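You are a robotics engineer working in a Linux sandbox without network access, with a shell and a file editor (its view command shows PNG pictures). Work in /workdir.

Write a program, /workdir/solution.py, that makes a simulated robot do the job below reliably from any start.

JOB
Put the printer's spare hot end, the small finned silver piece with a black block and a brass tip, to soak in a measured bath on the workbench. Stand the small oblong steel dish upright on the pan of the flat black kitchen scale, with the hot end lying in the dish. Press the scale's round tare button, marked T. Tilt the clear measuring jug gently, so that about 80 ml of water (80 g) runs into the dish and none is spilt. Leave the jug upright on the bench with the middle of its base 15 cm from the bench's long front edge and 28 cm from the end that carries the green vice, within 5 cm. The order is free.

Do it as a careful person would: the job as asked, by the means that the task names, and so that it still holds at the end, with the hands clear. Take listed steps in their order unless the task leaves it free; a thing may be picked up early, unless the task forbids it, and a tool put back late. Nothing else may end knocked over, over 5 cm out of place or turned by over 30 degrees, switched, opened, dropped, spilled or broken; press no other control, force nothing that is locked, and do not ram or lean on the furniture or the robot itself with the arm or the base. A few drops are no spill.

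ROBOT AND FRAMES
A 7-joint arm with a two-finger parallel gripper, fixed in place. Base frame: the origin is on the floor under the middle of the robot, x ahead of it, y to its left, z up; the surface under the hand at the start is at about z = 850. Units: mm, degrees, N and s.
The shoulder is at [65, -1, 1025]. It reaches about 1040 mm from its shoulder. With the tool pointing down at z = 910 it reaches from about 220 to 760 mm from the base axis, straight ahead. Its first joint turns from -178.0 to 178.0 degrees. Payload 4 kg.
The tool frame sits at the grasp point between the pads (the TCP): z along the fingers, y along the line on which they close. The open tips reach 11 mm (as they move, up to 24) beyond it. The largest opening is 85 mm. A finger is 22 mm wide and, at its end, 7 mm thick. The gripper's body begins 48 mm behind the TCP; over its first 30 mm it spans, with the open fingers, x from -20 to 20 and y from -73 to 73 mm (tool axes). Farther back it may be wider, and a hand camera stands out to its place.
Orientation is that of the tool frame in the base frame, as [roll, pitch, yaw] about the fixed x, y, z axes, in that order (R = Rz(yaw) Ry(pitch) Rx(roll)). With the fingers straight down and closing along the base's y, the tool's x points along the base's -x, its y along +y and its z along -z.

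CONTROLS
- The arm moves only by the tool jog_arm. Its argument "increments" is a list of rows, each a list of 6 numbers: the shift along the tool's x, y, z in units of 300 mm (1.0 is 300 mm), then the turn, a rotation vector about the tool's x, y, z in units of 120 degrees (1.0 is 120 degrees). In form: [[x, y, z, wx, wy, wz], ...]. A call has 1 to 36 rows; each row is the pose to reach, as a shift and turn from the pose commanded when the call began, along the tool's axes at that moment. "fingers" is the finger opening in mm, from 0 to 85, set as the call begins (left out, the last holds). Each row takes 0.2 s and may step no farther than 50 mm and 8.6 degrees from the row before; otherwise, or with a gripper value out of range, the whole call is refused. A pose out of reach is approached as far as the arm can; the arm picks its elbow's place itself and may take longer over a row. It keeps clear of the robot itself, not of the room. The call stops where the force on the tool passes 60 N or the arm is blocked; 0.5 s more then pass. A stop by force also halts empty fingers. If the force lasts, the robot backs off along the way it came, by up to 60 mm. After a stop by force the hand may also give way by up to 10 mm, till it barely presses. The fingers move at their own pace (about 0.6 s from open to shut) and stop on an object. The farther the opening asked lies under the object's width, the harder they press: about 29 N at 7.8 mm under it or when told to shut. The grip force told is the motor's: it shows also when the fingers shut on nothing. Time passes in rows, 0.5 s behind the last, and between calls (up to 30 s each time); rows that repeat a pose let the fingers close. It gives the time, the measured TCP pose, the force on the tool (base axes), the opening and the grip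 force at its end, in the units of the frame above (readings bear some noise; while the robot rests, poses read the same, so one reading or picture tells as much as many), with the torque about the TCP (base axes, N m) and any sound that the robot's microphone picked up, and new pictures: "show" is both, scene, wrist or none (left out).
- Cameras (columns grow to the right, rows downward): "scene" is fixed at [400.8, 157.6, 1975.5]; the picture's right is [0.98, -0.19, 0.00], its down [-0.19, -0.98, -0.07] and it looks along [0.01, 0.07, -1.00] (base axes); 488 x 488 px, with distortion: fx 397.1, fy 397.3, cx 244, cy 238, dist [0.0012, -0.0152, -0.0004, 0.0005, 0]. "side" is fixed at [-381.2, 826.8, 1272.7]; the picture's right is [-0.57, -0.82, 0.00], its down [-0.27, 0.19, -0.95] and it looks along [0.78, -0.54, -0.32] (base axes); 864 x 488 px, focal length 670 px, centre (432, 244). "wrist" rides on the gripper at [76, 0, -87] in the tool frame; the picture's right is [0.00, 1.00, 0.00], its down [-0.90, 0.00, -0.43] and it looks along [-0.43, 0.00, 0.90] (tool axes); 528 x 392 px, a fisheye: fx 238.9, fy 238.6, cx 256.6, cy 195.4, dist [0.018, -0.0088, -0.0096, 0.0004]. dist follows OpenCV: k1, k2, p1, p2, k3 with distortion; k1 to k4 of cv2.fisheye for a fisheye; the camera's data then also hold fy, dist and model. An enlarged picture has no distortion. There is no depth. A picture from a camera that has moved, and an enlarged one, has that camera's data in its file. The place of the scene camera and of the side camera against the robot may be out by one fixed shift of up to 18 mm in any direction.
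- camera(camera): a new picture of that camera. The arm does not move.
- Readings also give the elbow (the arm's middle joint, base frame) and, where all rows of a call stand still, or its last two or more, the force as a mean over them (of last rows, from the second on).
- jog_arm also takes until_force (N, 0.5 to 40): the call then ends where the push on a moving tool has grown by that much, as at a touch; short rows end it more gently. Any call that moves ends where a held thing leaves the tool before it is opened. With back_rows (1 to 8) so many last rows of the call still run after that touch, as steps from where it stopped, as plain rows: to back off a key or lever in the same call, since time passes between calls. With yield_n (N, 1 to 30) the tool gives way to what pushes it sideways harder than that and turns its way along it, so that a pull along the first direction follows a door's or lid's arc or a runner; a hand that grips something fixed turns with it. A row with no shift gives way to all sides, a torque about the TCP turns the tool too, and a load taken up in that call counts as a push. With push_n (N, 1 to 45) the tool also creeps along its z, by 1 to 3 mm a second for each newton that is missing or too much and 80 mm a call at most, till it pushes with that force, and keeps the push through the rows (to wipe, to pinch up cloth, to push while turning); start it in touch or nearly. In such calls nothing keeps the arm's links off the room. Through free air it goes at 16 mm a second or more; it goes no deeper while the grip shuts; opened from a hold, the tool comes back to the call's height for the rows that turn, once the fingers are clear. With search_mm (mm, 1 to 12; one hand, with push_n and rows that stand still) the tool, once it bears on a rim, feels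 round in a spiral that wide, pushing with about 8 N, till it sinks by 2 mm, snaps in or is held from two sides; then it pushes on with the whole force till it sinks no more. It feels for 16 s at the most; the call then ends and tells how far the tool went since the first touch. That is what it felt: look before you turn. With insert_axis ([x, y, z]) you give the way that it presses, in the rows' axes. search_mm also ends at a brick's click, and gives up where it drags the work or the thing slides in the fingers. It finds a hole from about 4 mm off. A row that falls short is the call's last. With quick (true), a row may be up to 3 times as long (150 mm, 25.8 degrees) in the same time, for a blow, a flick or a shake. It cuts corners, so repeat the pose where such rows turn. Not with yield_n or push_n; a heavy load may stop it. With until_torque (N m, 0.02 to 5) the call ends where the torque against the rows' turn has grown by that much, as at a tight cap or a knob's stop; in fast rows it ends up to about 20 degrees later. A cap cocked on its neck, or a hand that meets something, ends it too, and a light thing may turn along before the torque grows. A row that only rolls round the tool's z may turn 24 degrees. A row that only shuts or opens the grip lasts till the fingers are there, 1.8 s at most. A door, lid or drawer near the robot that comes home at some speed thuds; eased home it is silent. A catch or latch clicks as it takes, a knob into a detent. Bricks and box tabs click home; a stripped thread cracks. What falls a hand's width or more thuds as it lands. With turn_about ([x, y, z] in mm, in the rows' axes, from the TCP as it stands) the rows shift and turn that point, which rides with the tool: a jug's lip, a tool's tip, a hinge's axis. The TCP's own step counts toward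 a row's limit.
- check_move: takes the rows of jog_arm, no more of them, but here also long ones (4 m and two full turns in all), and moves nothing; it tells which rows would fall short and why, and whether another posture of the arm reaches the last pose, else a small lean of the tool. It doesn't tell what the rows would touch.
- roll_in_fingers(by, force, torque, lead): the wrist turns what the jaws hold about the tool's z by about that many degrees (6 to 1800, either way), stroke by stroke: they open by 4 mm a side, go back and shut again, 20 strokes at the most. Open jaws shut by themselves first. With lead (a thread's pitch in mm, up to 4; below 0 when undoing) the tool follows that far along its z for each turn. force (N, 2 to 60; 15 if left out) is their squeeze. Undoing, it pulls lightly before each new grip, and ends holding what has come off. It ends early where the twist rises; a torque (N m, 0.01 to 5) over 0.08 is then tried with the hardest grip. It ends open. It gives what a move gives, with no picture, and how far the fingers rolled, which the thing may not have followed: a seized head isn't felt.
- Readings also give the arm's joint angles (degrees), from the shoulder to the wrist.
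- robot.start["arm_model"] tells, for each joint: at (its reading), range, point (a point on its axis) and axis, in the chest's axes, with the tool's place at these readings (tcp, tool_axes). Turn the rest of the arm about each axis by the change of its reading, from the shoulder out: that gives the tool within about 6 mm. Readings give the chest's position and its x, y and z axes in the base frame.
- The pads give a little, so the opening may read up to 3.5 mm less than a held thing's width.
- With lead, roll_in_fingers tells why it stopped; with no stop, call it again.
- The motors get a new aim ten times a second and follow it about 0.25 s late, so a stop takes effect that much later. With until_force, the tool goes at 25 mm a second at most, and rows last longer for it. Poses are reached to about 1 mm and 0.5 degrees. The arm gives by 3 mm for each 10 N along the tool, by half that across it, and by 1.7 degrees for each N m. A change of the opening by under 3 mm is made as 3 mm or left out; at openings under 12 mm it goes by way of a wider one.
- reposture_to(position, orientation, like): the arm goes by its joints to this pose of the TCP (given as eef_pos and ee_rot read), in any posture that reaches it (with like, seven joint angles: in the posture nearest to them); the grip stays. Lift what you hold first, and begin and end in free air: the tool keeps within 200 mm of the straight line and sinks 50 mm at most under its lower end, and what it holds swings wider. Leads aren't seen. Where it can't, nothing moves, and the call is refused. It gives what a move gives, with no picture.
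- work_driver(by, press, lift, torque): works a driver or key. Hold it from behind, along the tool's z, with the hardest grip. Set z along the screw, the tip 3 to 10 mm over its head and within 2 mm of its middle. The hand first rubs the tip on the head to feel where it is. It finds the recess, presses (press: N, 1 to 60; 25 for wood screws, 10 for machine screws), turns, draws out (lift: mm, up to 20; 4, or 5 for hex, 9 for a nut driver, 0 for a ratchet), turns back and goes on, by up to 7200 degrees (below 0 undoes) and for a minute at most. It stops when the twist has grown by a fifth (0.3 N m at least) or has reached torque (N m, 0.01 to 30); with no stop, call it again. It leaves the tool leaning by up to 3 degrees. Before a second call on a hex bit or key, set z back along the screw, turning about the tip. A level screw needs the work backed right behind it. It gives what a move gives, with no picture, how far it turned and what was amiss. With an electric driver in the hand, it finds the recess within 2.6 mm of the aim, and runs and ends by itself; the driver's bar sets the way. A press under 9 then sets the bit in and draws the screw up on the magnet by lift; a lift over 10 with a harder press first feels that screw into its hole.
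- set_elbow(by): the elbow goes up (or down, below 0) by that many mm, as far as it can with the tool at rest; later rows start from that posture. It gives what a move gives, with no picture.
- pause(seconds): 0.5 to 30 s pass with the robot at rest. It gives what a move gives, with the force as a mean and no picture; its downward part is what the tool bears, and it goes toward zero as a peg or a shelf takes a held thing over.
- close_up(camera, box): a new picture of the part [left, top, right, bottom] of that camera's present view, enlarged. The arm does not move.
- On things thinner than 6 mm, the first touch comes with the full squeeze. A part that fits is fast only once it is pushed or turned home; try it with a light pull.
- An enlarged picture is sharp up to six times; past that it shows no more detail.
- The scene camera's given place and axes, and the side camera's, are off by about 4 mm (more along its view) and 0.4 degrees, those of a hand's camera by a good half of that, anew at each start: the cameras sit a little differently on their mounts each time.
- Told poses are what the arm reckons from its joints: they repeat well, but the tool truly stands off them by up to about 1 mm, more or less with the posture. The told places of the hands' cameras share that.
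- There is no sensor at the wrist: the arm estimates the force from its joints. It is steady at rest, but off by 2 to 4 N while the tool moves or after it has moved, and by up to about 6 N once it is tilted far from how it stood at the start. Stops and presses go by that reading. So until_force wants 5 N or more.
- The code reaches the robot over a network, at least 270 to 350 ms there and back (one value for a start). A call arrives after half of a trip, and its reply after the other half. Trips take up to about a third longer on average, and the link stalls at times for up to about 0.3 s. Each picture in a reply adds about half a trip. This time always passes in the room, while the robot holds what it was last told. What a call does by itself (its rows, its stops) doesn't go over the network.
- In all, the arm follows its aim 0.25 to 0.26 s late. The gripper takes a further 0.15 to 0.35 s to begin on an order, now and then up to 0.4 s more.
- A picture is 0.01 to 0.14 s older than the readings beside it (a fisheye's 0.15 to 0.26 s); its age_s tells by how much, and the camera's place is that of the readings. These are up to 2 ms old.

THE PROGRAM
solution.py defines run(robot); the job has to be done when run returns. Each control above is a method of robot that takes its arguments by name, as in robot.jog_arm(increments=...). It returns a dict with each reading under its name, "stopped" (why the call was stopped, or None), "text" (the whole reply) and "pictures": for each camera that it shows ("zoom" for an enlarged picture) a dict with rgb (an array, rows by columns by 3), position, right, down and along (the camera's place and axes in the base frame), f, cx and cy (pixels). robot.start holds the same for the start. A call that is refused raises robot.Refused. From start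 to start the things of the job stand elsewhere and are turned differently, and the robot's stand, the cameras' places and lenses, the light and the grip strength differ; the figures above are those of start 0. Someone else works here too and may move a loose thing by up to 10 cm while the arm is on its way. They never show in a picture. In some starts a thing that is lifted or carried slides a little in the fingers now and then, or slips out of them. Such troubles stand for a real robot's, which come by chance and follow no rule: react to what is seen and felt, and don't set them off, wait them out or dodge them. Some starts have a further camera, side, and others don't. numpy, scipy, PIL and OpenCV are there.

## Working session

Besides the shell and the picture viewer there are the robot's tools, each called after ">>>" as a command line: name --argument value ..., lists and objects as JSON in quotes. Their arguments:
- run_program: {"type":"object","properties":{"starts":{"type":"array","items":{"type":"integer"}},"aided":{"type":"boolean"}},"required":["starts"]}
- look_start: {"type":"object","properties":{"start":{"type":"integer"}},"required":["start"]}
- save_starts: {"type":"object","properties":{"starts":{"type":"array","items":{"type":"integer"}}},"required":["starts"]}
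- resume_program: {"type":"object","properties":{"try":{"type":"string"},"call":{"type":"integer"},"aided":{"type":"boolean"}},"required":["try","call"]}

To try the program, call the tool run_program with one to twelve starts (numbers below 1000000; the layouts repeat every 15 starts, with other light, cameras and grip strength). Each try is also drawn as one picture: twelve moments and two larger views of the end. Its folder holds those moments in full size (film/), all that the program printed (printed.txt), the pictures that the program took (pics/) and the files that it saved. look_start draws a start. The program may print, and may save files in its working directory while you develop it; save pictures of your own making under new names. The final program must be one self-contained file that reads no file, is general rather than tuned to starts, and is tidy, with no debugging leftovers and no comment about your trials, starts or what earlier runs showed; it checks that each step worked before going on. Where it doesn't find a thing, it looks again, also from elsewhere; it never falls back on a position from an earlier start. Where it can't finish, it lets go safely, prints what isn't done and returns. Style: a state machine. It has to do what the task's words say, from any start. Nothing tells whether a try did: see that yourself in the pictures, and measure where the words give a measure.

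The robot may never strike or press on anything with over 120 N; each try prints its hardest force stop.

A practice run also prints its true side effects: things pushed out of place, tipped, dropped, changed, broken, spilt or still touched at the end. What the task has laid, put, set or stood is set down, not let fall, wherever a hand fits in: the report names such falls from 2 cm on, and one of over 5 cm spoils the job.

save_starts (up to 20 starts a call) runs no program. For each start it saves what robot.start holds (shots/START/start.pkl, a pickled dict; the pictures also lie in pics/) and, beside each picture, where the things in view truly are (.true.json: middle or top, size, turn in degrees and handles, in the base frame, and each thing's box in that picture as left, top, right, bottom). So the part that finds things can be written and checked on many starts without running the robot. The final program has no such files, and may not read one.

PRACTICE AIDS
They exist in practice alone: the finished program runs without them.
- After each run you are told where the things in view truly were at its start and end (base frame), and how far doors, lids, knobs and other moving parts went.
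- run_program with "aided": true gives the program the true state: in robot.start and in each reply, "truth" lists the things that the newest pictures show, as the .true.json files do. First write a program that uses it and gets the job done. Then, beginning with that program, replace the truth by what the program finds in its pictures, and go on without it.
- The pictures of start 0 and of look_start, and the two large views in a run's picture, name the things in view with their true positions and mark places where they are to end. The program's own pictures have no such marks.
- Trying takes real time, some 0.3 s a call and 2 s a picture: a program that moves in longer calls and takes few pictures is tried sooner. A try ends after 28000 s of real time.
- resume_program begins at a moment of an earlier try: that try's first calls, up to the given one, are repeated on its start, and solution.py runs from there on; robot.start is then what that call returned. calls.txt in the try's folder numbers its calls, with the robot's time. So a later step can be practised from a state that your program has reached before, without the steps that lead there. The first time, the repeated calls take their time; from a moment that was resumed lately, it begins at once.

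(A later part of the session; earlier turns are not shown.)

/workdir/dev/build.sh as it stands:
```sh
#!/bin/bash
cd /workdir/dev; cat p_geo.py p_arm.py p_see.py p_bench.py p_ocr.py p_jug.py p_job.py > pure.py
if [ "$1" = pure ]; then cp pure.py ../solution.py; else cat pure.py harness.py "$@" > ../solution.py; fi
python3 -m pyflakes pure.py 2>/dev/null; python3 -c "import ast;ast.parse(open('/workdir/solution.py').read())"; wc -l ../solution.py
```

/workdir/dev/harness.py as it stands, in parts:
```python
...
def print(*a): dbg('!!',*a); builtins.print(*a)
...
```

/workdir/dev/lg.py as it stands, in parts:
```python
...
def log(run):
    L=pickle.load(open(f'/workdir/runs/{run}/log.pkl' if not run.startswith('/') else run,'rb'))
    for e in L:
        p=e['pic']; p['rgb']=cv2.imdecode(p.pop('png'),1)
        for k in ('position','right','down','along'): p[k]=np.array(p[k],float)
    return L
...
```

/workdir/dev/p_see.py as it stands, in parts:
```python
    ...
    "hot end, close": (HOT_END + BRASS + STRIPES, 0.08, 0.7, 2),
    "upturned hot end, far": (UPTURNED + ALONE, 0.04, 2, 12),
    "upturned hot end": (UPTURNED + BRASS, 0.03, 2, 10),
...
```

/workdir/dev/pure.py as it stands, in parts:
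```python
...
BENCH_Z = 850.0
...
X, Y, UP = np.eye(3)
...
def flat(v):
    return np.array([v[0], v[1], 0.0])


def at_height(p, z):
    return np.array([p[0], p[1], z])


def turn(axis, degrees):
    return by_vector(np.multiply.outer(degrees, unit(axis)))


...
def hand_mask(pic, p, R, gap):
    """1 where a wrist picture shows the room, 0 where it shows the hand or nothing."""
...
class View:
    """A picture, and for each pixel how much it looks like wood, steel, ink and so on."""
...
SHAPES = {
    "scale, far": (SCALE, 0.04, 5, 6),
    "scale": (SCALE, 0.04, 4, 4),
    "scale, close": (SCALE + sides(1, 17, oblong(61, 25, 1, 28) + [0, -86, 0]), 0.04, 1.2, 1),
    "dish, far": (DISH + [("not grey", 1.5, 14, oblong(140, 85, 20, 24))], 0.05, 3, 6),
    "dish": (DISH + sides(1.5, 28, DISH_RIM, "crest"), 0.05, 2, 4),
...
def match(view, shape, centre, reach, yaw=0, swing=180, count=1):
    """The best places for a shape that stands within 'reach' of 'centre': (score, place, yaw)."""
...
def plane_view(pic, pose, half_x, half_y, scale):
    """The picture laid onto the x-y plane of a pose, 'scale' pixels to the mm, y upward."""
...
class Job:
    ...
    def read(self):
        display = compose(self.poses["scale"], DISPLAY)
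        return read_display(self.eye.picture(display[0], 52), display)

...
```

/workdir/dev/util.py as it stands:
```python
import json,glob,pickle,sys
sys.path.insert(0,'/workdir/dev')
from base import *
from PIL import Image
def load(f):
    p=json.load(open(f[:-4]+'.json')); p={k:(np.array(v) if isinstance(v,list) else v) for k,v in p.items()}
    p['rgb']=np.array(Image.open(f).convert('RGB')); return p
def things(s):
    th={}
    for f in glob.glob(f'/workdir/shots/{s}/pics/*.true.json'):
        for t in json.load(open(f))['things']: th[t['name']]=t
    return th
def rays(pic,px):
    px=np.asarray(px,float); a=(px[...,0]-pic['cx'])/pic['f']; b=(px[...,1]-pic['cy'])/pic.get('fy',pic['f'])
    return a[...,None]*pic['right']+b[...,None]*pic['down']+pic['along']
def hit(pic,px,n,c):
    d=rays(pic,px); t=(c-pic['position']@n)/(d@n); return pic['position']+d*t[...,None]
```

```bash
cd /workdir/dev; sed -n 830,1240p pure.py
```

```text
        scale = self.poses["scale"]
        touch = point_of(scale, TARE_BUTTON) + TIP * UP
        self.arm.travel(touch + 14 * UP, tool_axes(-UP, scale[1][:, 1]), opening=0)
        self.arm.feel(touch - 9 * UP, 7, 2)
        self.pressed = True
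        self.arm.move(self.arm.p + 40 * UP)
        return self.inspect

    def fetch_jug(self):
        """Takes the jug by its rim: to pour, or else just to move it to its place."""
        jug = self.find("jug")
        rim = next((rim for rim in RIM_GRIPS if reachable(*compose(jug, rim_grip(*rim)), 0)), None)
        if rim is None:
            raise Trouble("the jug is out of reach")
        self.rim, self.first_rim, self.grip = rim, rim, rim_grip(*rim)
        p, R = compose(jug, self.grip)
        self.arm.travel(within_reach(p + 60 * UP, R), R, FINGERS["jug"][0])
        self.pinch("jug", p)
        shifts = grid((7, 7, 7), (1, 1, 1))
        scores = figure_scores(self.see_figures(), self.hand(), rim, shifts)
        if scores.max() < 0.18:
            self.open_and_rise(FINGERS["jug"][0])
            raise Trouble("the jug does not sit between the fingers as it should")
        self.rim_shift = shifts[(scores - 0.001 * np.linalg.norm(shifts, axis=1)).argmax()]
        self.held, self.done["jug"] = "jug", False
        self.arm.move(within_reach(p + LIFT * UP, R, 5), step=8)
        ready = self.done["tare"] and self.done["hot end"] and not self.done["water"]
        return self.bring_jug if ready and rim == RIM_GRIPS[0] else self.set_jug

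    def bring_jug(self):
        """Holds the jug over the dish, tilted less than it takes to pour, and checks both."""
        dish = self.poses["dish"]
        self.carry(pouring_pose(dish, 0, 0))
        self.tilt = 0
        for tilt in (13, 24):
            self.tip_to(tilt)
            self.follow_slide()
        score, place, yaw = match(self.eye.view(), "dish front", dish[0], 45, bearing(dish[1][:, 0]), 24)[0]
        if score < 0.58 or not close_to(dish, (place, turn(UP, yaw)), 16, 12, 12):
            raise Trouble("I do not see the dish under the jug's lip")
        return self.pour

    def pour(self):
        """Tilts on in small steps, slower as the display nears the weight, and back just before it is reached."""
        self.poured = True
        first = grams = self.steady_reading()
        if grams >= ENOUGH:
            return self.set_jug
        aim = FIRST_PART if grams < FIRST_PART - 15 else GRAMS
        time, flow, unread = self.arm.reply["time"], 0, 0
        while grams + 2 * flow < aim - 1 and unread < 2:
            step = np.clip((aim + 7 - grams - 4 * flow) / 44, -1, 1 if grams < first + 2 else 0.45)
            if self.tilt > 85 or spare_reach(*self.pouring_hand(self.tilt + step)) < 0:
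                break
            self.tip_to(self.tilt + (0 if unread else step))
            if abs(self.arm.gap - self.rim_gap) > 0.6:
                self.follow_slide()
            reading, passed = self.read(), self.arm.reply["time"] - time
            unread = unread + 1 if reading is None or not -3 <= reading - grams <= 40 * passed else 0
            if unread:
                reading = grams + flow * passed
            flow, grams, time = max(reading - grams, 0) / passed, reading, time + passed
        self.tip_back(9.5)
        if self.steady_reading() >= ENOUGH:
            return self.set_jug
        if grams + 2 * flow < aim - 1:
            raise Trouble("I cannot read the display" if unread else "I cannot tilt the jug any further")
        self.tip_to(self.tilt + 7)
        return self.pour

    def set_jug(self):
        self.straighten_jug()
        place = (self.jug_place, self.poses["scale"][1])
        self.carry(raised(place, 30))
        self.lower(place, 26)
        self.release(FINGERS["jug"][0])
        return self.inspect

    def check_jug(self):
        self.done["jug"] = np.linalg.norm(self.find("jug")[0] - self.jug_place) < 25
        return self.report if self.done["jug"] else self.fetch_jug

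    def recover(self):
        """Frees the hand and straightens a twisted arm, so that the job can be taken up again."""
        self.free_hand()
        if self.jug_place is None:
            return self.survey
        if abs(self.arm.joints[2]) > 50:
            self.arm.unfold(*self.lookout(540, self.inward)[0])
        return self.inspect

    def give_up(self):
        self.free_hand()
        return self.report

    def report(self):
        open_steps = [text for step, text in STEPS.items() if not self.done[step]]
        print("Not done: %s." % "; ".join(open_steps) if open_steps else "The job is done.")

    # ----------------------------------------------------------- finding

    def in_front(self, place, depth):
        """The place, drawn forward if it lies more than 'depth' behind the bench's front edge."""
        return place - self.inward * max(0, place @ self.inward - self.front - depth)

    def lookout(self, distance, out):
        """A tool pose high over the bench, and the spot that is then in the middle of the camera's free view."""
        camera = at_height(SHOULDER + distance * out, BENCH_Z + 410)
        target = at_height(camera - 57 * out, BENCH_Z)
        return view_pose(self.in_front(camera, 370), target, out), target + 85 * out

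    def look_out(self):
        """Pictures the whole bench from a round of high places."""
        distance, bearings = ROUNDS[self.rounds % len(ROUNDS)]
        outs = [turn(UP, angle) @ self.inward for angle in bearings]
        if (outs[-1] - outs[0]) @ (self.arm.p - SHOULDER) > 0:
            outs.reverse()
        shots = []
        for out in outs:
            pose, middle = self.lookout(distance, out)
            if not self.wide_shots:
                self.arm.unfold(*pose)
            self.arm.travel(*pose, opening=0)
            self.wide_shots.append(self.eye.shot())
            shots.append(self.eye.shot(middle, 255))
        self.eye.tint = wood_tint(np.vstack([pic["rgb"] for pic, _ in self.wide_shots]))
        self.lookouts = [View(pic, self.eye.tint, seen) for pic, seen in shots]
        self.rounds += 1

    def guesses(self, name):
        """The likeliest places for a thing, by the last round of lookouts; the best one twice."""
        fits = [fit for view in self.lookouts
                for fit in match(view, name + ", far", at_height(view.pic["position"], BENCH_Z), 330, count=3)]
        places = []
        for _, place, _ in sorted(fits, key=lambda fit: -fit[0]):
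            on_bench = 0 < place @ self.inward - self.front < 560 and np.linalg.norm(place - SHOULDER) < 920
            if on_bench and all(np.linalg.norm(place - other) > 50 for other in places):
                places.append(place)
        return places[:1] + places[:3]

    def find(self, name, expected=None):
        """A thing's pose: it is sought where it should be, and then all over the bench."""
        if expected is None and name in self.poses:
            expected = self.poses[name][0]
        places = self.guesses(name) if expected is None else [expected] * 3
        for search in range(3):
            if search:
                self.look_out()
                places = self.guesses(name)
            if any(self.look_for(name, place, attempt) for attempt, place in enumerate(places)):
                return self.poses[name]
        raise Trouble("I do not find the " + name)

    def look_down_at(self, place, radius, attempt):
        """Takes the camera high over a place, to another side at each attempt."""
        out = unit(flat(place - SHOULDER))
        side = turn(UP, (0, 75, -75, 30)[attempt % 4]) @ out
        camera = self.in_front(at_height(place - (100 if attempt else 60) * side, BENCH_Z + 400), 370)
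        self.arm.travel(*view_pose(camera, place - 0.7 * radius * out, out), opening=0)

    def look_for(self, name, place, attempt):
        """Looks closely at a place, then at the likeliest spots round it."""
        radius, height, least, _ = LOOKS[name]
        self.look_down_at(place, radius, attempt)
        wide = None
        for shape in (None, name + ", far", name):
            spot = self.resting(name, place)
            if shape:
                wide = wide or self.eye.view(spot + height * UP, radius + 110)
                spot = self.resting(name, match(wide, shape, spot, 120)[0][1])
            if self.recognise(name, self.eye.view(spot + height * UP, radius), spot, 40, least):
                return True
        return False

    def resting(self, name, place):
        """The place, at the height of what a thing would rest on there."""
        z = BENCH_Z
        if name in ("dish", "hot end") and close_to(self.poses["scale"], (place, np.eye(3)), 85, 110):
            z += DISH_SPOT[0][2]
        if name == "hot end" and close_to(self.poses["dish"], (place, np.eye(3)), 55, 28):
            z += HOT_END_SPOT[0][2]
        return at_height(place, z)

    def recognise(self, name, view, place, reach, least):
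        """Notes a thing's pose if the view shows it near this place."""
        before = self.poses.get(name)
        score, place, yaw = locate(view, name, place, reach, before=before)
        if score < least:
            return False
        pose = (self.resting(name, place), turn(UP, yaw))
        self.poses[name], self.sights[name] = facing_like(pose, before) if name == "dish" and before else pose, view
        return True

    def has_moved(self, name, reach):
        """Looks at a thing from near by, and tells whether it has left its last known pose."""
        before = self.poses[name]
        if not self.recognise(name, self.eye.view(), before[0], reach, LOOKS[name][3]):
            raise Trouble("the %s is not where I last saw it" % name)
        return not close_to(before, self.poses[name], 10, 10, 8)

    def read(self):
        display = compose(self.poses["scale"], DISPLAY)
        return read_display(self.eye.picture(display[0], 52), display)

    def steady_reading(self):
        last = self.read()
        for _ in range(4):
            self.arm.note(self.robot.pause(seconds=1))
            reading = self.read()
            if None not in (last, reading) and abs(reading - last) <= 1:
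                return reading
            last = reading
        raise Trouble("I cannot read the display")

    def weigh(self):
        """Reads the display from above, from one side after another in case of glare."""
        for attempt in range(4):
            self.look_down_at(point_of(self.poses["scale"], DISPLAY[0]), 60, attempt)
            reading = self.read()
            if reading is not None and self.read() in (reading - 1, reading, reading + 1):
                return reading
        raise Trouble("I cannot read the display")

    # ---------------------------------------------------------- handling

    def hand(self):
        return self.arm.p, self.arm.R

    def held_pose(self):
        return compose(self.hand(), inverse(self.grip))

    def choose_grip(self, name, spot):
        """The best way to take a thing to a spot, either way round: (room by the jug, take, give, target)."""
        ways = []
        for (cost, take, give), target in product(pinches(name), (spot, half_turn(spot))):
            (p, R), there = compose(self.poses[name], take), compose(target, give)
            if not (reachable(p, R, HOVER) and reachable(*there, LIFT)):
                continue
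            room, opening = room_by_jug(p, R, self.poses["jug"]), FINGERS[name][0]
            cost += abs(wrist_twist(p, R)) / 30 + abs(wrist_twist(*there)) / 40 - min(room, 10) + 30 * (room < 0)
            cost -= 80 * self.sights[name].sample("wood", under_fingers(p, R, opening, 14)[None] + 8 * UP).mean()
            if name == "dish":
                beside = off_axis(under_fingers(p, R, opening, 0), self.poses["hot end"], -25, 25).min()
                cost += 3 * max(0, 15 - beside)
            cost += sum(20 * np.exp(-np.linalg.norm(p - q) / 25 - np.linalg.norm(turn_vector(R.T @ S)) / 30)
                        for q, S in self.tried)
            ways.append((cost, room, take, give, target))
        if not ways:
            raise Trouble("the %s is out of reach" % name)
        return min(ways, key=lambda way: way[0])[1:]

    def pick(self, name, spot):
        """Grips and lifts the dish or the hot end; False if the jug has to be moved out of the way first."""
        for _ in range(3):
            room, take, give, self.target = self.choose_grip(name, spot)
            jug = self.poses["jug"][0]
            if (room < 0 or jug @ self.inward - self.front < LANE + 60) and np.linalg.norm(jug - self.jug_place) > 50:
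                return False
            p, R = compose(self.poses[name], take)
            self.tried.append((p, R))
            self.arm.travel(p + HOVER * UP, R, FINGERS[name][0])
            if not self.has_moved(name, 110):
                break
            self.tried.pop()
        else:
            raise Trouble("the %s does not stay where it is" % name)
        pose = self.poses[name]
        p, R = compose(pose, take)
        self.arm.move(p + 38 * UP, R, step=15, spin=3)
        self.pinch(name, p)
        score, place, yaw = locate(self.eye.view(), name, pose[0], 36, bearing(pose[1][:, 0]), 12)
        if score < 0.47 or not close_to(pose, (place, turn(UP, yaw)), 12, 10):
            self.open_and_rise(FINGERS[name][0])
            raise Trouble("the %s does not sit between the fingers as it should" % name)
        self.tried.pop()
        self.held, self.grip = name, give
        self.arm.move(p + LIFT * UP, step=15)
        return True

    def pinch(self, name, p):
        """Feels its way down to the grasp point, shuts the fingers and checks their gap."""
        opening, least, most = FINGERS[name]
        if self.arm.feel(p, step=5):
            self.arm.move(within_reach(p + 60 * UP, self.arm.R), step=15)
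            raise Trouble("the fingers met something on their way down to the " + name)
        self.arm.fingers(0)
        if not least <= self.arm.gap <= most:
            gap = self.arm.gap
            self.open_and_rise(opening)
            raise Trouble("the fingers shut to %.0f mm, which is not the %s" % (gap, name))

    def carry(self, goal, strict=True):
        """Takes what is held to a pose: low, and by way of the lane unless the pose is near."""
        if self.held == "jug":
            self.track_jug()
        (start, axes), (end, end_axes) = upright(self.held_pose()), goal
        clear = max(start[2], self.resting(self.held, start)[2] + LIFT)
        legs = [(at_height(start, max(clear, end[2])), axes)]
        if np.linalg.norm(flat(end - start)) > 160:
            leave, enter = (at_height(self.in_front(place, LANE), BENCH_Z + LIFT) for place in (start, end))
            legs = [(at_height(start, clear), axes), (at_height((start + leave) / 2, clear), axes), (leave, axes),
                    (enter, end_axes), (at_height((enter + end) / 2, max(enter[2], end[2])), end_axes)]
        for pose in legs + [goal]:
            if self.held == "jug" and strict:
                self.check_hold()
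            if self.shift(pose) > 30 and self.held == "jug":
                self.track_jug()
                self.shift(pose)

    def shift(self, pose):
        """Takes what is held straight to a pose, and tells how far that was."""
        p, R = compose(pose, self.grip)
        p = within_reach(p, R, 0)
        way = np.linalg.norm(p - self.arm.p) + np.linalg.norm(turn_vector(self.arm.R.T @ R))
        if way > 4:
            self.arm.move(p, R, step=min(way / 3 + 5, 25 if self.held == "jug" else 45), berth=250)
        return way

    def lower(self, pose, early):
        """Lowers what is held until it rests, which it has to do no more than 'early' above the pose."""
        p, _ = compose(pose, self.grip)
        touched = self.arm.feel(p - 12 * UP, 6)
        if self.arm.gap < 0.8:
            raise Trouble("the %s has left the fingers" % self.held)
        if not touched or self.arm.p[2] > p[2] + early:
            miss = self.arm.p[2] - p[2]
            self.arm.move(self.arm.p + 25 * UP, step=15)
            raise Trouble("the %s does not come to rest where it should (%+.0f mm)" % (self.held, miss))

    def open_and_rise(self, opening):
        self.arm.fingers(opening)
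        self.arm.move(self.arm.p + 24 * UP, step=10)
        self.arm.move(within_reach(self.arm.p + 32 * UP, self.arm.R, 5), step=20)

    def release(self, opening):
        self.poses[self.held] = self.held_pose()
        self.held = None
        self.open_and_rise(opening)

    def free_hand(self):
        """Sets what is held down on the lane; what the fingers have lost will be sought under the hand."""
        if self.held and self.arm.gap < 0.8:
            self.poses[self.held] = self.held_pose()
            self.held = self.tilt = None
        if self.held:
            self.straighten_jug()
            place, axes = upright(self.held_pose())
            self.carry((at_height(self.in_front(place, LANE), BENCH_Z + LIFT), axes), strict=False)
            self.arm.feel(self.arm.p - (LIFT + 35) * UP, 6)
            self.release(FINGERS[self.held][0])
        self.arm.rise()

    # ----------------------------------------------------------- pouring

    def see_figures(self):
        return self.eye.view(point_of(self.held_pose(), FIGURES.reshape(-1, 3).mean(axis=0)), 70)

    def track_jug(self):
        """Measures by its graduation how the jug now sits between the fingers."""
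        view, rim = self.see_figures(), np.r_[self.rim[:2], 8]
        for spans, steps in (((12, 16, 22), (3, 2, 2)), ((3, 2, 2), (1, 0.5, 0.5))):
            rims = rim + grid(spans, steps)
            scores = figure_scores(view, self.hand(), rims, self.rim_shift)
            change = np.maximum(rims - self.rim, [-np.inf, -np.inf, 0])     # it slides out more readily than in
            rim = rims[(scores - 0.003 * np.linalg.norm(change, axis=1)).argmax()]
        if scores.max() > 0.18:
            self.rim, self.grip = rim, rim_grip(*rim)
        self.rim_gap = self.arm.gap

    def check_hold(self):
        if self.rim[2] < 8 or abs(self.rim[1] - self.first_rim[1]) > 16:
            raise Trouble("the jug has slid too far in the fingers")

    def pouring_hand(self, tilt):
        """The tool's pose for a tilt; as far as the arm reaches, it swings to keep the display in view."""
        for swing in np.linspace(np.interp(tilt, [30, 52], [0, 18]), 0, 37):
            hand = compose(pouring_pose(self.poses["dish"], tilt, swing), self.grip)
            if spare_reach(*hand) > 12:
                break
        return hand

    def tip_through(self, tilts):
        start, self.tilt = self.pouring_hand(self.tilt), tilts[-1]
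        if not self.arm.follow([self.pouring_hand(tilt) for tilt in tilts], start):
            self.tilt = np.degrees(np.arccos(self.held_pose()[1][2, 2].clip(-1, 1)))
            raise Trouble("the jug did not tilt as it should (%s)" % (self.arm.stopped or "out of reach"))

    def tip_to(self, tilt):
        self.tip_through(self.tilt + (tilt - self.tilt) * eased(abs(tilt - self.tilt) / 1.5 + 1))

    def straighten_jug(self):
        if self.tilt is not None:
            self.tip_to(0)
            self.tilt = None

    def tip_back(self, by):
        """Cuts the stream off."""
        self.tip_through(self.tilt - by * np.array([0.16, 0.42, 0.68, 0.85, 0.95, 1]))

    def follow_slide(self):
        """Brings the lip back over the dish after a slide, with the jug a little less tilted than it is now."""
        self.track_jug()
        self.tilt = min(self.tilt, np.degrees(np.arcsin(self.held_pose()[1][2, 0]))) - 1.5
        self.arm.move(*self.pouring_hand(self.tilt), step=5, spin=2)
        self.check_hold()


def run(robot):
    Job(robot).run()
```

```bash
cd /workdir/dev; cat harness.py; cat summ.py; cat t21.py; cat pr.sh
```

```text
# ======================= DEV HARNESS =======================
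import pickle, builtins, time as _time, traceback
_OUT=open('out.txt','w'); _LOG=[]; _T={}; _J=[None]
np.set_printoptions(precision=1, suppress=True, linewidth=170)
def dbg(*a): _OUT.write(' '.join(map(str,a))+'\n'); _OUT.flush()
def print(*a): dbg('!!',*a); builtins.print(*a)
_pin=picture_in
_TN={'scale':'kitchen scale','dish':'steel dish','hot end':'spare hot end','jug':'measuring jug'}
def picture_in(reply):
    pic=_pin(reply); q=dict(pic); q['png']=cv2.imencode('.png',q.pop('rgb'))[1]; tr={t['name']:t for t in reply.get('truth',[])}; _T.update(tr)
    f=sys._getframe(1); names=[]
    while f: names.append(f.f_code.co_name); f=f.f_back
    tag='/'.join(n for n in names[::-1] if n in vars(Job) and n not in ('run',)); j=_J[0]
    _LOG.append(dict(tag='%d %s'%(len(_LOG),tag),cam=list(reply['pictures'])[0],pic=q,truth=tr,p=j and j.arm.p,R=j and j.arm.R,gap=j and j.arm.gap,tint=j and j.eye.tint,poses=j and dict(j.poses)))
    return pic
import sys
_loc=locate
def locate(view,shape,centre,reach,*a,**k):
    r=_loc(view,shape,centre,reach,*a,**k); t=_T.get(_TN[shape.replace('tumbled ','')]); e=''
    if t and 'yaw' in t:
        c=np.array(t['centre'],float)-(13.5*turn(UP,t['yaw'])[:,0] if shape=='jug' else 0); dy=wrap(r[2]-t['yaw']); dy=wrap(2*dy)/2 if shape=='dish' else dy
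        e='err %s %.0f'%((turn(UP,-t['yaw'])@(r[1]-c))[:2],dy)
    dbg('    #%d %s locate %s %.2f'%(len(_LOG)-1,sys._getframe(2).f_code.co_name,shape,r[0]),r[1],round(r[2]),'off %.0f'%np.linalg.norm(r[1]-centre),e); return r
_m=match
def match(view,shape,*a,**k):
    r=_m(view,shape,*a,**k)
    if shape=='dish front': dbg('    #%d dish front %.2f'%(len(_LOG)-1,r[0][0]),turn(UP,-a[2])@(r[0][1]-a[0]),r[0][2]-a[2])
    return r
_fs=figure_scores
def figure_scores(*a):
    r=_fs(*a); dbg('    #%d figures %.2f'%(len(_LOG)-1,r.max())); return r
def _wrapm(name,show):
    f=getattr(Job,name)
    def g(self,*a,**k):
        if show=='state': dbg('== %s t=%.0f cpu=%.0f'%(name,self.arm.reply['time'],_time.process_time()),self.arm.p,'gap',self.arm.gap,'q',np.round(self.arm.joints))
        r=f(self,*a,**k)
        if callable(show): dbg('    '+name,show(self,r,a))
        return r
    g.__name__=name; setattr(Job,name,g)
for _n in 'survey inspect fetch_dish set_dish fetch_hot_end lay_hot_end tare fetch_jug bring_jug pour set_jug check_jug recover give_up report'.split(): _wrapm(_n,'state')
_wrapm('read',lambda s,r,a:'#%d %s tilt %s t %.1f gap %.1f'%(len(_LOG)-1,r,s.tilt and round(s.tilt,1),s.arm.reply['time'],s.arm.gap))
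_wrapm('track_jug',lambda s,r,a:(s.rim,s.rim_shift,s.arm.gap))
_wrapm('lower',lambda s,r,a:'early %.1f gap %.1f'%(s.held_pose()[0][2]-a[0][0][2],s.arm.gap))
_wrapm('pinch',lambda s,r,a:'gap %.1f'%s.arm.gap)
_wrapm('choose_grip',lambda s,r,a:'room %.0f'%r[0]+str(r[1][0])+str(r[1][1][:,2]*100))
_wrapm('guesses',lambda s,r,a:(a[0],np.array(r)[1:,:2].tolist()))
def run(robot):
    try:
        j=Job(robot); _J[0]=j; j.run(); dbg('goal',j.jug_place)
    except Exception: dbg(traceback.format_exc()); raise
    finally: pickle.dump(_LOG,open('log.pkl','wb'))
import sys,re,glob,numpy as np
for d in sorted(sum([glob.glob('/workdir/runs/'+a+'*') for a in sys.argv[1:]],[]),key=lambda d:(d.split('_')[0],int(d.split('start')[-1]))):
    t=open(d+'/out.txt').read(); L=t.split('\n')
    st=''.join({'survey':'S','inspect':'.','fetch_dish':'d','set_dish':'D','fetch_hot_end':'h','lay_hot_end':'H','tare':'T','fetch_jug':'j','bring_jug':'B','pour':'P','set_jug':'J','check_jug':'c','recover':'!','give_up':'X','report':''}[m] for m in re.findall(r'^== (\w+)',t,re.M))
    def lo(p): 
        v=[float(x) for x in re.findall(p+r' (\d\.\d\d)',t)]; return '%.2f'%min(v) if v else '-'
    rd=re.findall(r'read #\d+ (\w+) tilt (\S+)',t); pr=[(a,b) for a,b in rd if b!='None']
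    on=[b for a,b in pr if a not in('0','None')]
    print(d.split('/')[-1],st,'| sc',lo('look_for locate scale'),'di',lo('look_for locate dish'),lo('has_moved locate dish'),lo('fetch_dish locate dish'),'he',lo('look_for locate hot end'),lo('has_moved locate hot end'),lo('fetch_hot_end locate hot end'),'jug',lo('locate jug'),lo('figures'),'front',lo('dish front'),
      '| onset',on[:1],'max',max([float(b) for a,b in pr]+[0]),'None',sum(a=='None' for a,b in rd),'g',rd[-1][0] if rd else '-','early',re.findall(r'early (\S+)',t))
    for l in L:
        if l.startswith(('!!','Traceback')) and 'job is done' not in l: print('      ',l[:150])
from lg import log
import sys,glob,pickle,os,re
from multiprocessing import Pool
exec(open('pure.py').read())
def one(d):
    r=d.split('/')[-1]; L=log(r); t=None; out=[]; far=[]; neg=[]; pos=[]
    tint=[e['tint'] for e in L if e['tint'] is not None][0]
    t0=[e['truth']['spare hot end'] for e in L if 'spare hot end' in e['truth']][0]; seen=set()
    for n,e in enumerate(L[:70]):
        pic=e['pic']; t=e['truth'].get('spare hot end',t); kind=e['tag'].split('/')[-1]
        if e['cam']=='scene' or kind not in('look_out','look_for','pick','has_moved'): continue
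        v=View(pic,tint,hand_mask(pic,e['p'],e['R'],e['gap']))
        if kind=='look_out':
            if pic.get('model')!='fisheye' and n<12: far+=[(f[0],s[:2],np.linalg.norm(flat(f[1]-t0['centre']))) for s in ('hot end, far','upturned hot end, far') for f in match(v,s,at_height(pic['position'],BENCH_Z),330,count=3)]
            continue
        if not t: continue
        c=np.array(t['centre'],float)-11*UP
        if kind=='look_for':
            a=pic['position']; m=a+pic['along']*(c[2]-a[2])/pic['along'][2]
            key=(round(m[0]/20),round(m[1]/20),round(pic['f']/200))
            if key in seen: continue
            seen.add(key)
            f=locate(v,'hot end',m,40 if pic['f']>1000 else 90); d=np.linalg.norm(flat(f[1]-c))
            if d>12: neg.append((round(f[0],2),n))
            else: pos.append(round(f[0],2))
        elif 'fetch_hot' in e['tag']:
            f=locate(v,'hot end',c,110 if kind!='pick' else 36); d=np.linalg.norm(flat(f[1]-c)); out.append('%.2f/%.0f'%(f[0],d))
    far=sorted({(round(a,2),round(c)) for a,b,c in far},reverse=True)
    return r,'true far',[a for a,c in far if c<25][:1],'false',[a for a,c in far if c>50][:3],'neg',sorted(neg)[-2:],'pos',min(pos,default=0),out
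if __name__=='__main__':
    for o in Pool(2).imap(one,sorted(sum([glob.glob('/workdir/runs/'+a+'*') for a in sys.argv[1:]],[]))): print(*o)
for d in $(ls -d /workdir/runs/$1*); do echo -n "$(basename $d): "; grep -E "read #|== pour|== set_jug" $d/out.txt | awk '/== pour/{printf "|P| "; f=1; p=-1; next} /== set_jug/{if(f)printf "|J| "; next} f{ if($3!=p && $3!="0") printf "%s ", $3; else if ($3!="0") printf ". "; p=$3}'; echo; done
```

```bash
cd /workdir/dev; sed -i 's/"upturned hot end, far": (UPTURNED + ALONE, 0.04, 2, 12)/"upturned hot end, far": (UPTURNED + ALONE, 0.06, 2, 12)/' p_see.py; grep -n 'upturned hot end, far' p_*.py; ./build.sh; timeout 550 python3 t21.py 027_start34 027_start2 027_start31 027_start42 029_start45 029_start44
```

```text
p_see.py:175:    "upturned hot end, far": (UPTURNED + ALONE, 0.06, 2, 12),
1291 ../solution.py
027_start2 true far [0.88] false [0.71, 0.71, 0.69] neg [(0.48, 18), (0.54, 24)] pos 0.68 ['0.76/3', '0.69/29', '0.81/8', '0.74/7', '0.82/9']
027_start22 true far [0.89] false [0.71, 0.71, 0.66] neg [(0.51, 34), (0.52, 16)] pos 0.73 ['0.82/4', '0.68/2']
027_start25 true far [0.8] false [0.7, 0.69, 0.66] neg [(0.51, 36), (0.51, 44)] pos 0.59 ['0.77/6', '0.77/3']
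027_start31 true far [0.9] false [0.72, 0.71, 0.69] neg [(0.52, 30), (0.55, 47)] pos 0.69 ['0.72/9', '0.73/36', '0.80/4', '0.81/2']
027_start34 true far [0.73] false [0.75, 0.73, 0.71] neg [(0.53, 30), (0.57, 39)] pos 0.6 ['0.69/5', '0.53/24']
027_start42 true far [0.87] false [0.7, 0.69, 0.65] neg [(0.54, 21), (0.57, 17)] pos 0.67 ['0.69/2', '0.63/28', '0.80/4', '0.68/3']
029_start44 true far [0.88] false [0.71, 0.7, 0.69] neg [(0.56, 40), (0.57, 22)] pos 0.67 ['0.80/2', '0.70/4', '0.80/1', '0.79/0', '0.76/2']
029_start45 true far [0.95] false [0.7, 0.7, 0.7] neg [(0.48, 11), (0.55, 17)] pos 0.53 ['0.87/2', '0.70/2', '0.89/2', '0.80/1']
```

```bash
cd /workdir/dev; cat > t22.py <<'E'
from lg import log
import sys,glob,pickle,os,re
from multiprocessing import Pool
exec(open('pure.py').read())
SHAPES['n']=SHAPES['hot end, far']; SHAPES['u']=SHAPES['upturned hot end, far']
def one(d):
    r=d.split('/')[-1]; L=log(r); far=[]
    tint=[e['tint'] for e in L if e['tint'] is not None][0]
    t0=[e['truth']['spare hot end'] for e in L if 'spare hot end' in e['truth']][0]
    for n,e in enumerate(L[:12]):
        pic=e['pic']; kind=e['tag'].split('/')[-1]
        if e['cam']=='scene' or kind!='look_out' or pic.get('model')=='fisheye': continue
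        v=View(pic,tint,hand_mask(pic,e['p'],e['R'],e['gap']))
        far+=[(round(f[0],2),s,round(np.linalg.norm(flat(f[1]-t0['centre']))),tuple(f[1][:2].round())) for s in 'nu' for f in match(v,s,at_height(pic['position'],BENCH_Z),330,count=3)]
    far=sorted(set(far),reverse=True)
    return r,*[(s,'true',[a for a,b,c,_ in far if c<25 and b==s][:1],'false',[(a,tuple(map(int,p))) for a,b,c,p in far if c>50 and b==s][:3]) for s in 'nu']
if __name__=='__main__':
    for o in Pool(2).imap(one,sorted(sum([glob.glob('/workdir/runs/'+a+'*') for a in sys.argv[1:]],[]))): print(*o)
E
timeout 550 python3 t22.py 027 029
```

```text
027_start2 ('n', 'true', [0.88], 'false', [(0.71, (810, 324)), (0.71, (738, 338)), (0.69, (200, 711))]) ('u', 'true', [0.61], 'false', [(0.49, (516, 572)), (0.48, (52, 755)), (0.48, (26, 443))])
027_start22 ('n', 'true', [0.89], 'false', [(0.71, (701, 365)), (0.71, (453, 125)), (0.66, (98, 740))]) ('u', 'true', [0.61], 'false', [(0.49, (469, 125)), (0.47, (414, 600)), (0.45, (104, 754))])
027_start25 ('n', 'true', [0.8], 'false', [(0.7, (424, 216)), (0.69, (695, 362)), (0.66, (429, 191))]) ('u', 'true', [0.58], 'false', [(0.48, (367, 240)), (0.46, (405, 597)), (0.45, (506, -34))])
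027_start31 ('n', 'true', [0.9], 'false', [(0.72, (572, 300)), (0.71, (705, 366)), (0.69, (631, 370))]) ('u', 'true', [0.61], 'false', [(0.46, (418, 598)), (0.46, (421, 582)), (0.45, (108, 757))])
027_start34 ('n', 'true', [0.73], 'false', [(0.75, (891, 248)), (0.73, (597, 142)), (0.71, (813, 321))]) ('u', 'true', [0.64], 'false', [(0.48, (515, 571)), (0.46, (54, 754)), (0.46, (516, 566))])
027_start36 ('n', 'true', [0.83], 'false', [(0.72, (850, 279)), (0.72, (768, 356)), (0.71, (487, 198))]) ('u', 'true', [0.62], 'false', [(0.48, (481, 596)), (0.47, (488, 570)), (0.44, (28, 444))])
027_start39 ('n', 'true', [0.92], 'false', [(0.71, (836, 208)), (0.71, (770, 286)), (0.7, (482, 90))]) ('u', 'true', [0.64], 'false', [(0.49, (18, 714)), (0.48, (472, 532)), (0.46, (174, 678))])
027_start41 ('n', 'true', [0.87], 'false', [(0.73, (606, 275)), (0.7, (805, 225)), (0.7, (741, 329))]) ('u', 'true', [0.59], 'false', [(0.48, (445, 567)), (0.47, (450, 567)), (0.46, (142, 717))])
027_start42 ('n', 'true', [0.87], 'false', [(0.7, (806, 269)), (0.69, (700, 367)), (0.65, (96, 738))]) ('u', 'true', [0.59], 'false', [(0.47, (344, 306)), (0.46, (412, 600)), (0.46, (420, 581))])
027_start44 ('n', 'true', [0.89], 'false', [(0.73, (604, 270)), (0.7, (664, 334)), (0.69, (797, 227))]) ('u', 'true', [0.6], 'false', [(0.49, (442, 566)), (0.47, (448, 562)), (0.46, (139, 716))])
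029_start2 ('n', 'true', [0.87], 'false', [(0.71, (810, 326)), (0.71, (738, 338)), (0.7, (198, 712))]) ('u', 'true', [0.61], 'false', [(0.49, (514, 572)), (0.48, (507, -35)), (0.47, (26, 444))])
029_start44 ('n', 'true', [0.88], 'false', [(0.71, (604, 272)), (0.7, (662, 332)), (0.69, (798, 227))]) ('u', 'true', [0.63], 'false', [(0.49, (440, 564)), (0.47, (448, 562)), (0.45, (142, 713))])
029_start45 ('n', 'true', [0.95], 'false', [(0.7, (736, 321)), (0.7, (666, 335)), (0.7, (606, 268))]) ('u', 'true', [0.56], 'false', [(0.49, (442, 567)), (0.48, (144, 715)), (0.47, (120, 689))])
029_start47 ('n', 'true', [0.9], 'false', [(0.71, (809, 318)), (0.71, (735, 332)), (0.69, (204, 707))]) ('u', 'true', [0.63], 'false', [(0.49, (522, 558)), (0.44, (20, 443)), (0.44, (66, 431))])
029_start49 ('n', 'true', [0.85], 'false', [(0.75, (597, 141)), (0.74, (515, 144)), (0.72, (881, 249))]) ('u', 'true', [0.58], 'false', [(0.49, (509, 564)), (0.49, (516, 562)), (0.48, (52, 748))])
029_start53 ('n', 'true', [0.91], 'false', [(0.72, (829, 201)), (0.71, (477, 83)), (0.7, (765, 281))]) ('u', 'true', [0.61], 'false', [(0.49, (473, 527)), (0.49, (521, 149)), (0.45, (177, 674))])
```

```bash
cd /workdir/dev; cat > t23.py <<'E'
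from lg import log
import sys,glob,pickle,os,re
exec(open('pure.py').read())
SHAPES['n']=SHAPES['hot end, far']
rows=[]
for r in sys.argv[1:]:
    L=log(r); far=[]
    tint=[e['tint'] for e in L if e['tint'] is not None][0]
    t0=[e['truth']['spare hot end'] for e in L if 'spare hot end' in e['truth']][0]
    for n,e in enumerate(L[:12]):
        pic=e['pic']; kind=e['tag'].split('/')[-1]
        if e['cam']=='scene' or kind!='look_out' or pic.get('model')=='fisheye': continue
        m=hand_mask(pic,e['p'],e['R'],e['gap']); v=View(pic,tint,m)
        far+=[(f[0],n,f[1],f[2],pic,m) for f in match(v,'n',at_height(pic['position'],BENCH_Z),330,count=3)]
    far.sort(key=lambda f:-f[0]); ims=[]
    for s,n,p,y,pic,m in far[:6]:
        q=dict(pic,rgb=(pic['rgb']*(0.5+0.5*m[...,None])).astype(np.uint8))
        im=plane_view(q,(p+18*UP,turn(UP,y)),60,60,2).copy(); cv2.putText(im,'%.2f %d %d'%(s,n,np.linalg.norm(flat(p-t0['centre']))),(2,14),0,0.5,(255,0,0),1); ims.append(im)
    rows.append(np.hstack(ims))
cv2.imwrite('m0.png',np.vstack(rows)[...,::-1])
E
python3 t23.py 027_start34 027_start2 029_start49 029_start44
```

```text
(no output)
```

View /workdir/dev/m0.png

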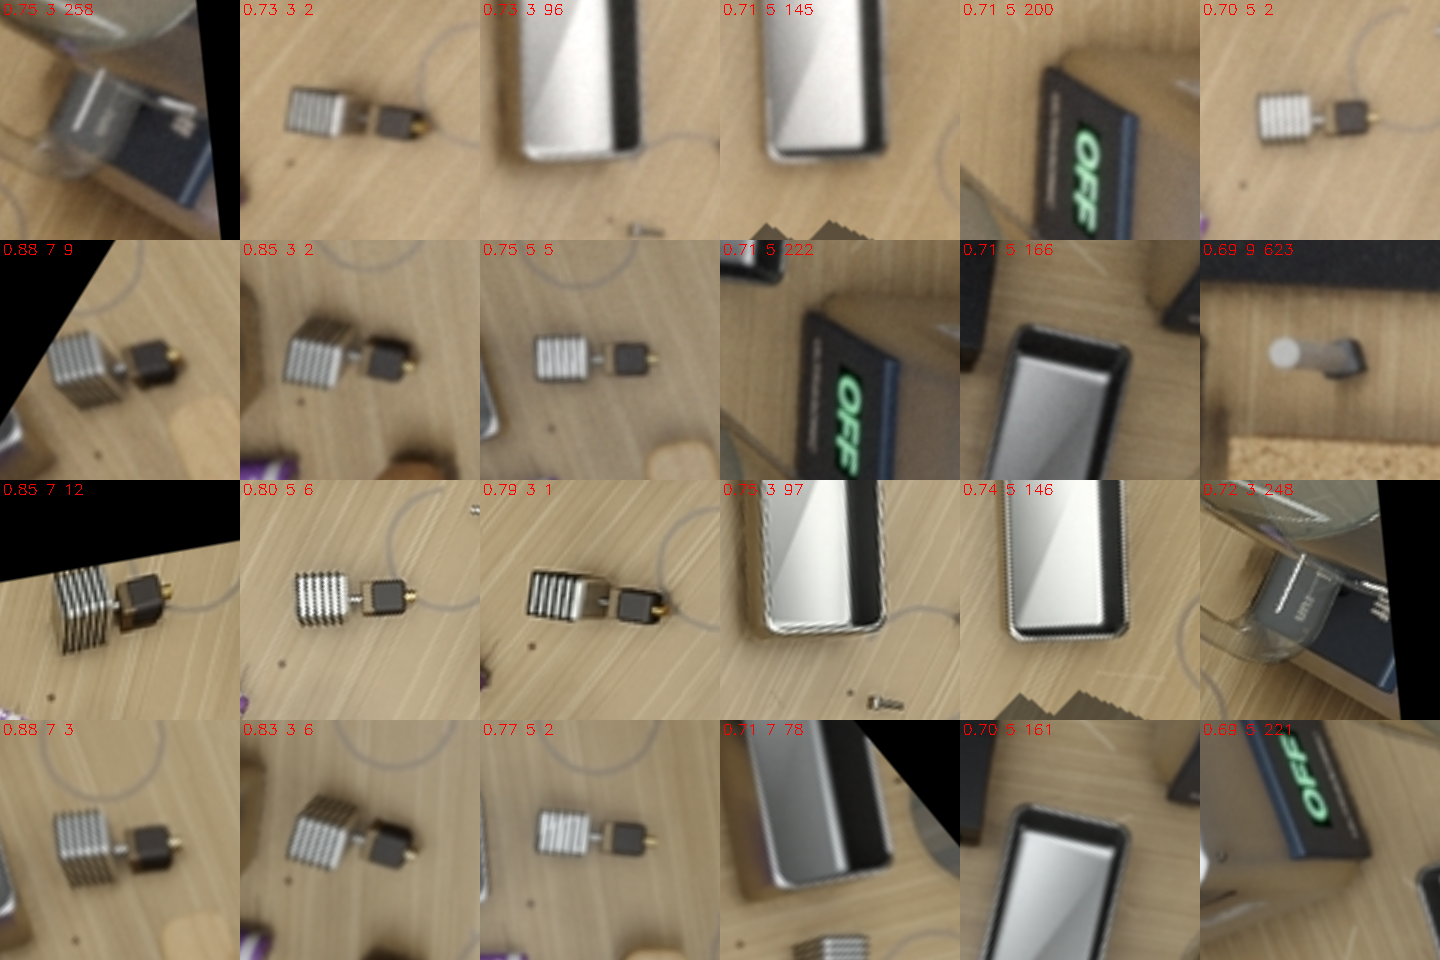

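```bash
cd /workdir/dev; sed -i 's/return places\[:1\] + places\[:3\]/return places[:1] + places[:4]/' p_job.py; grep -n 'places\[:1\]' p_job.py; ./build.sh
```

```text
339:        return places[:1] + places[:4]
1291 ../solution.py
```

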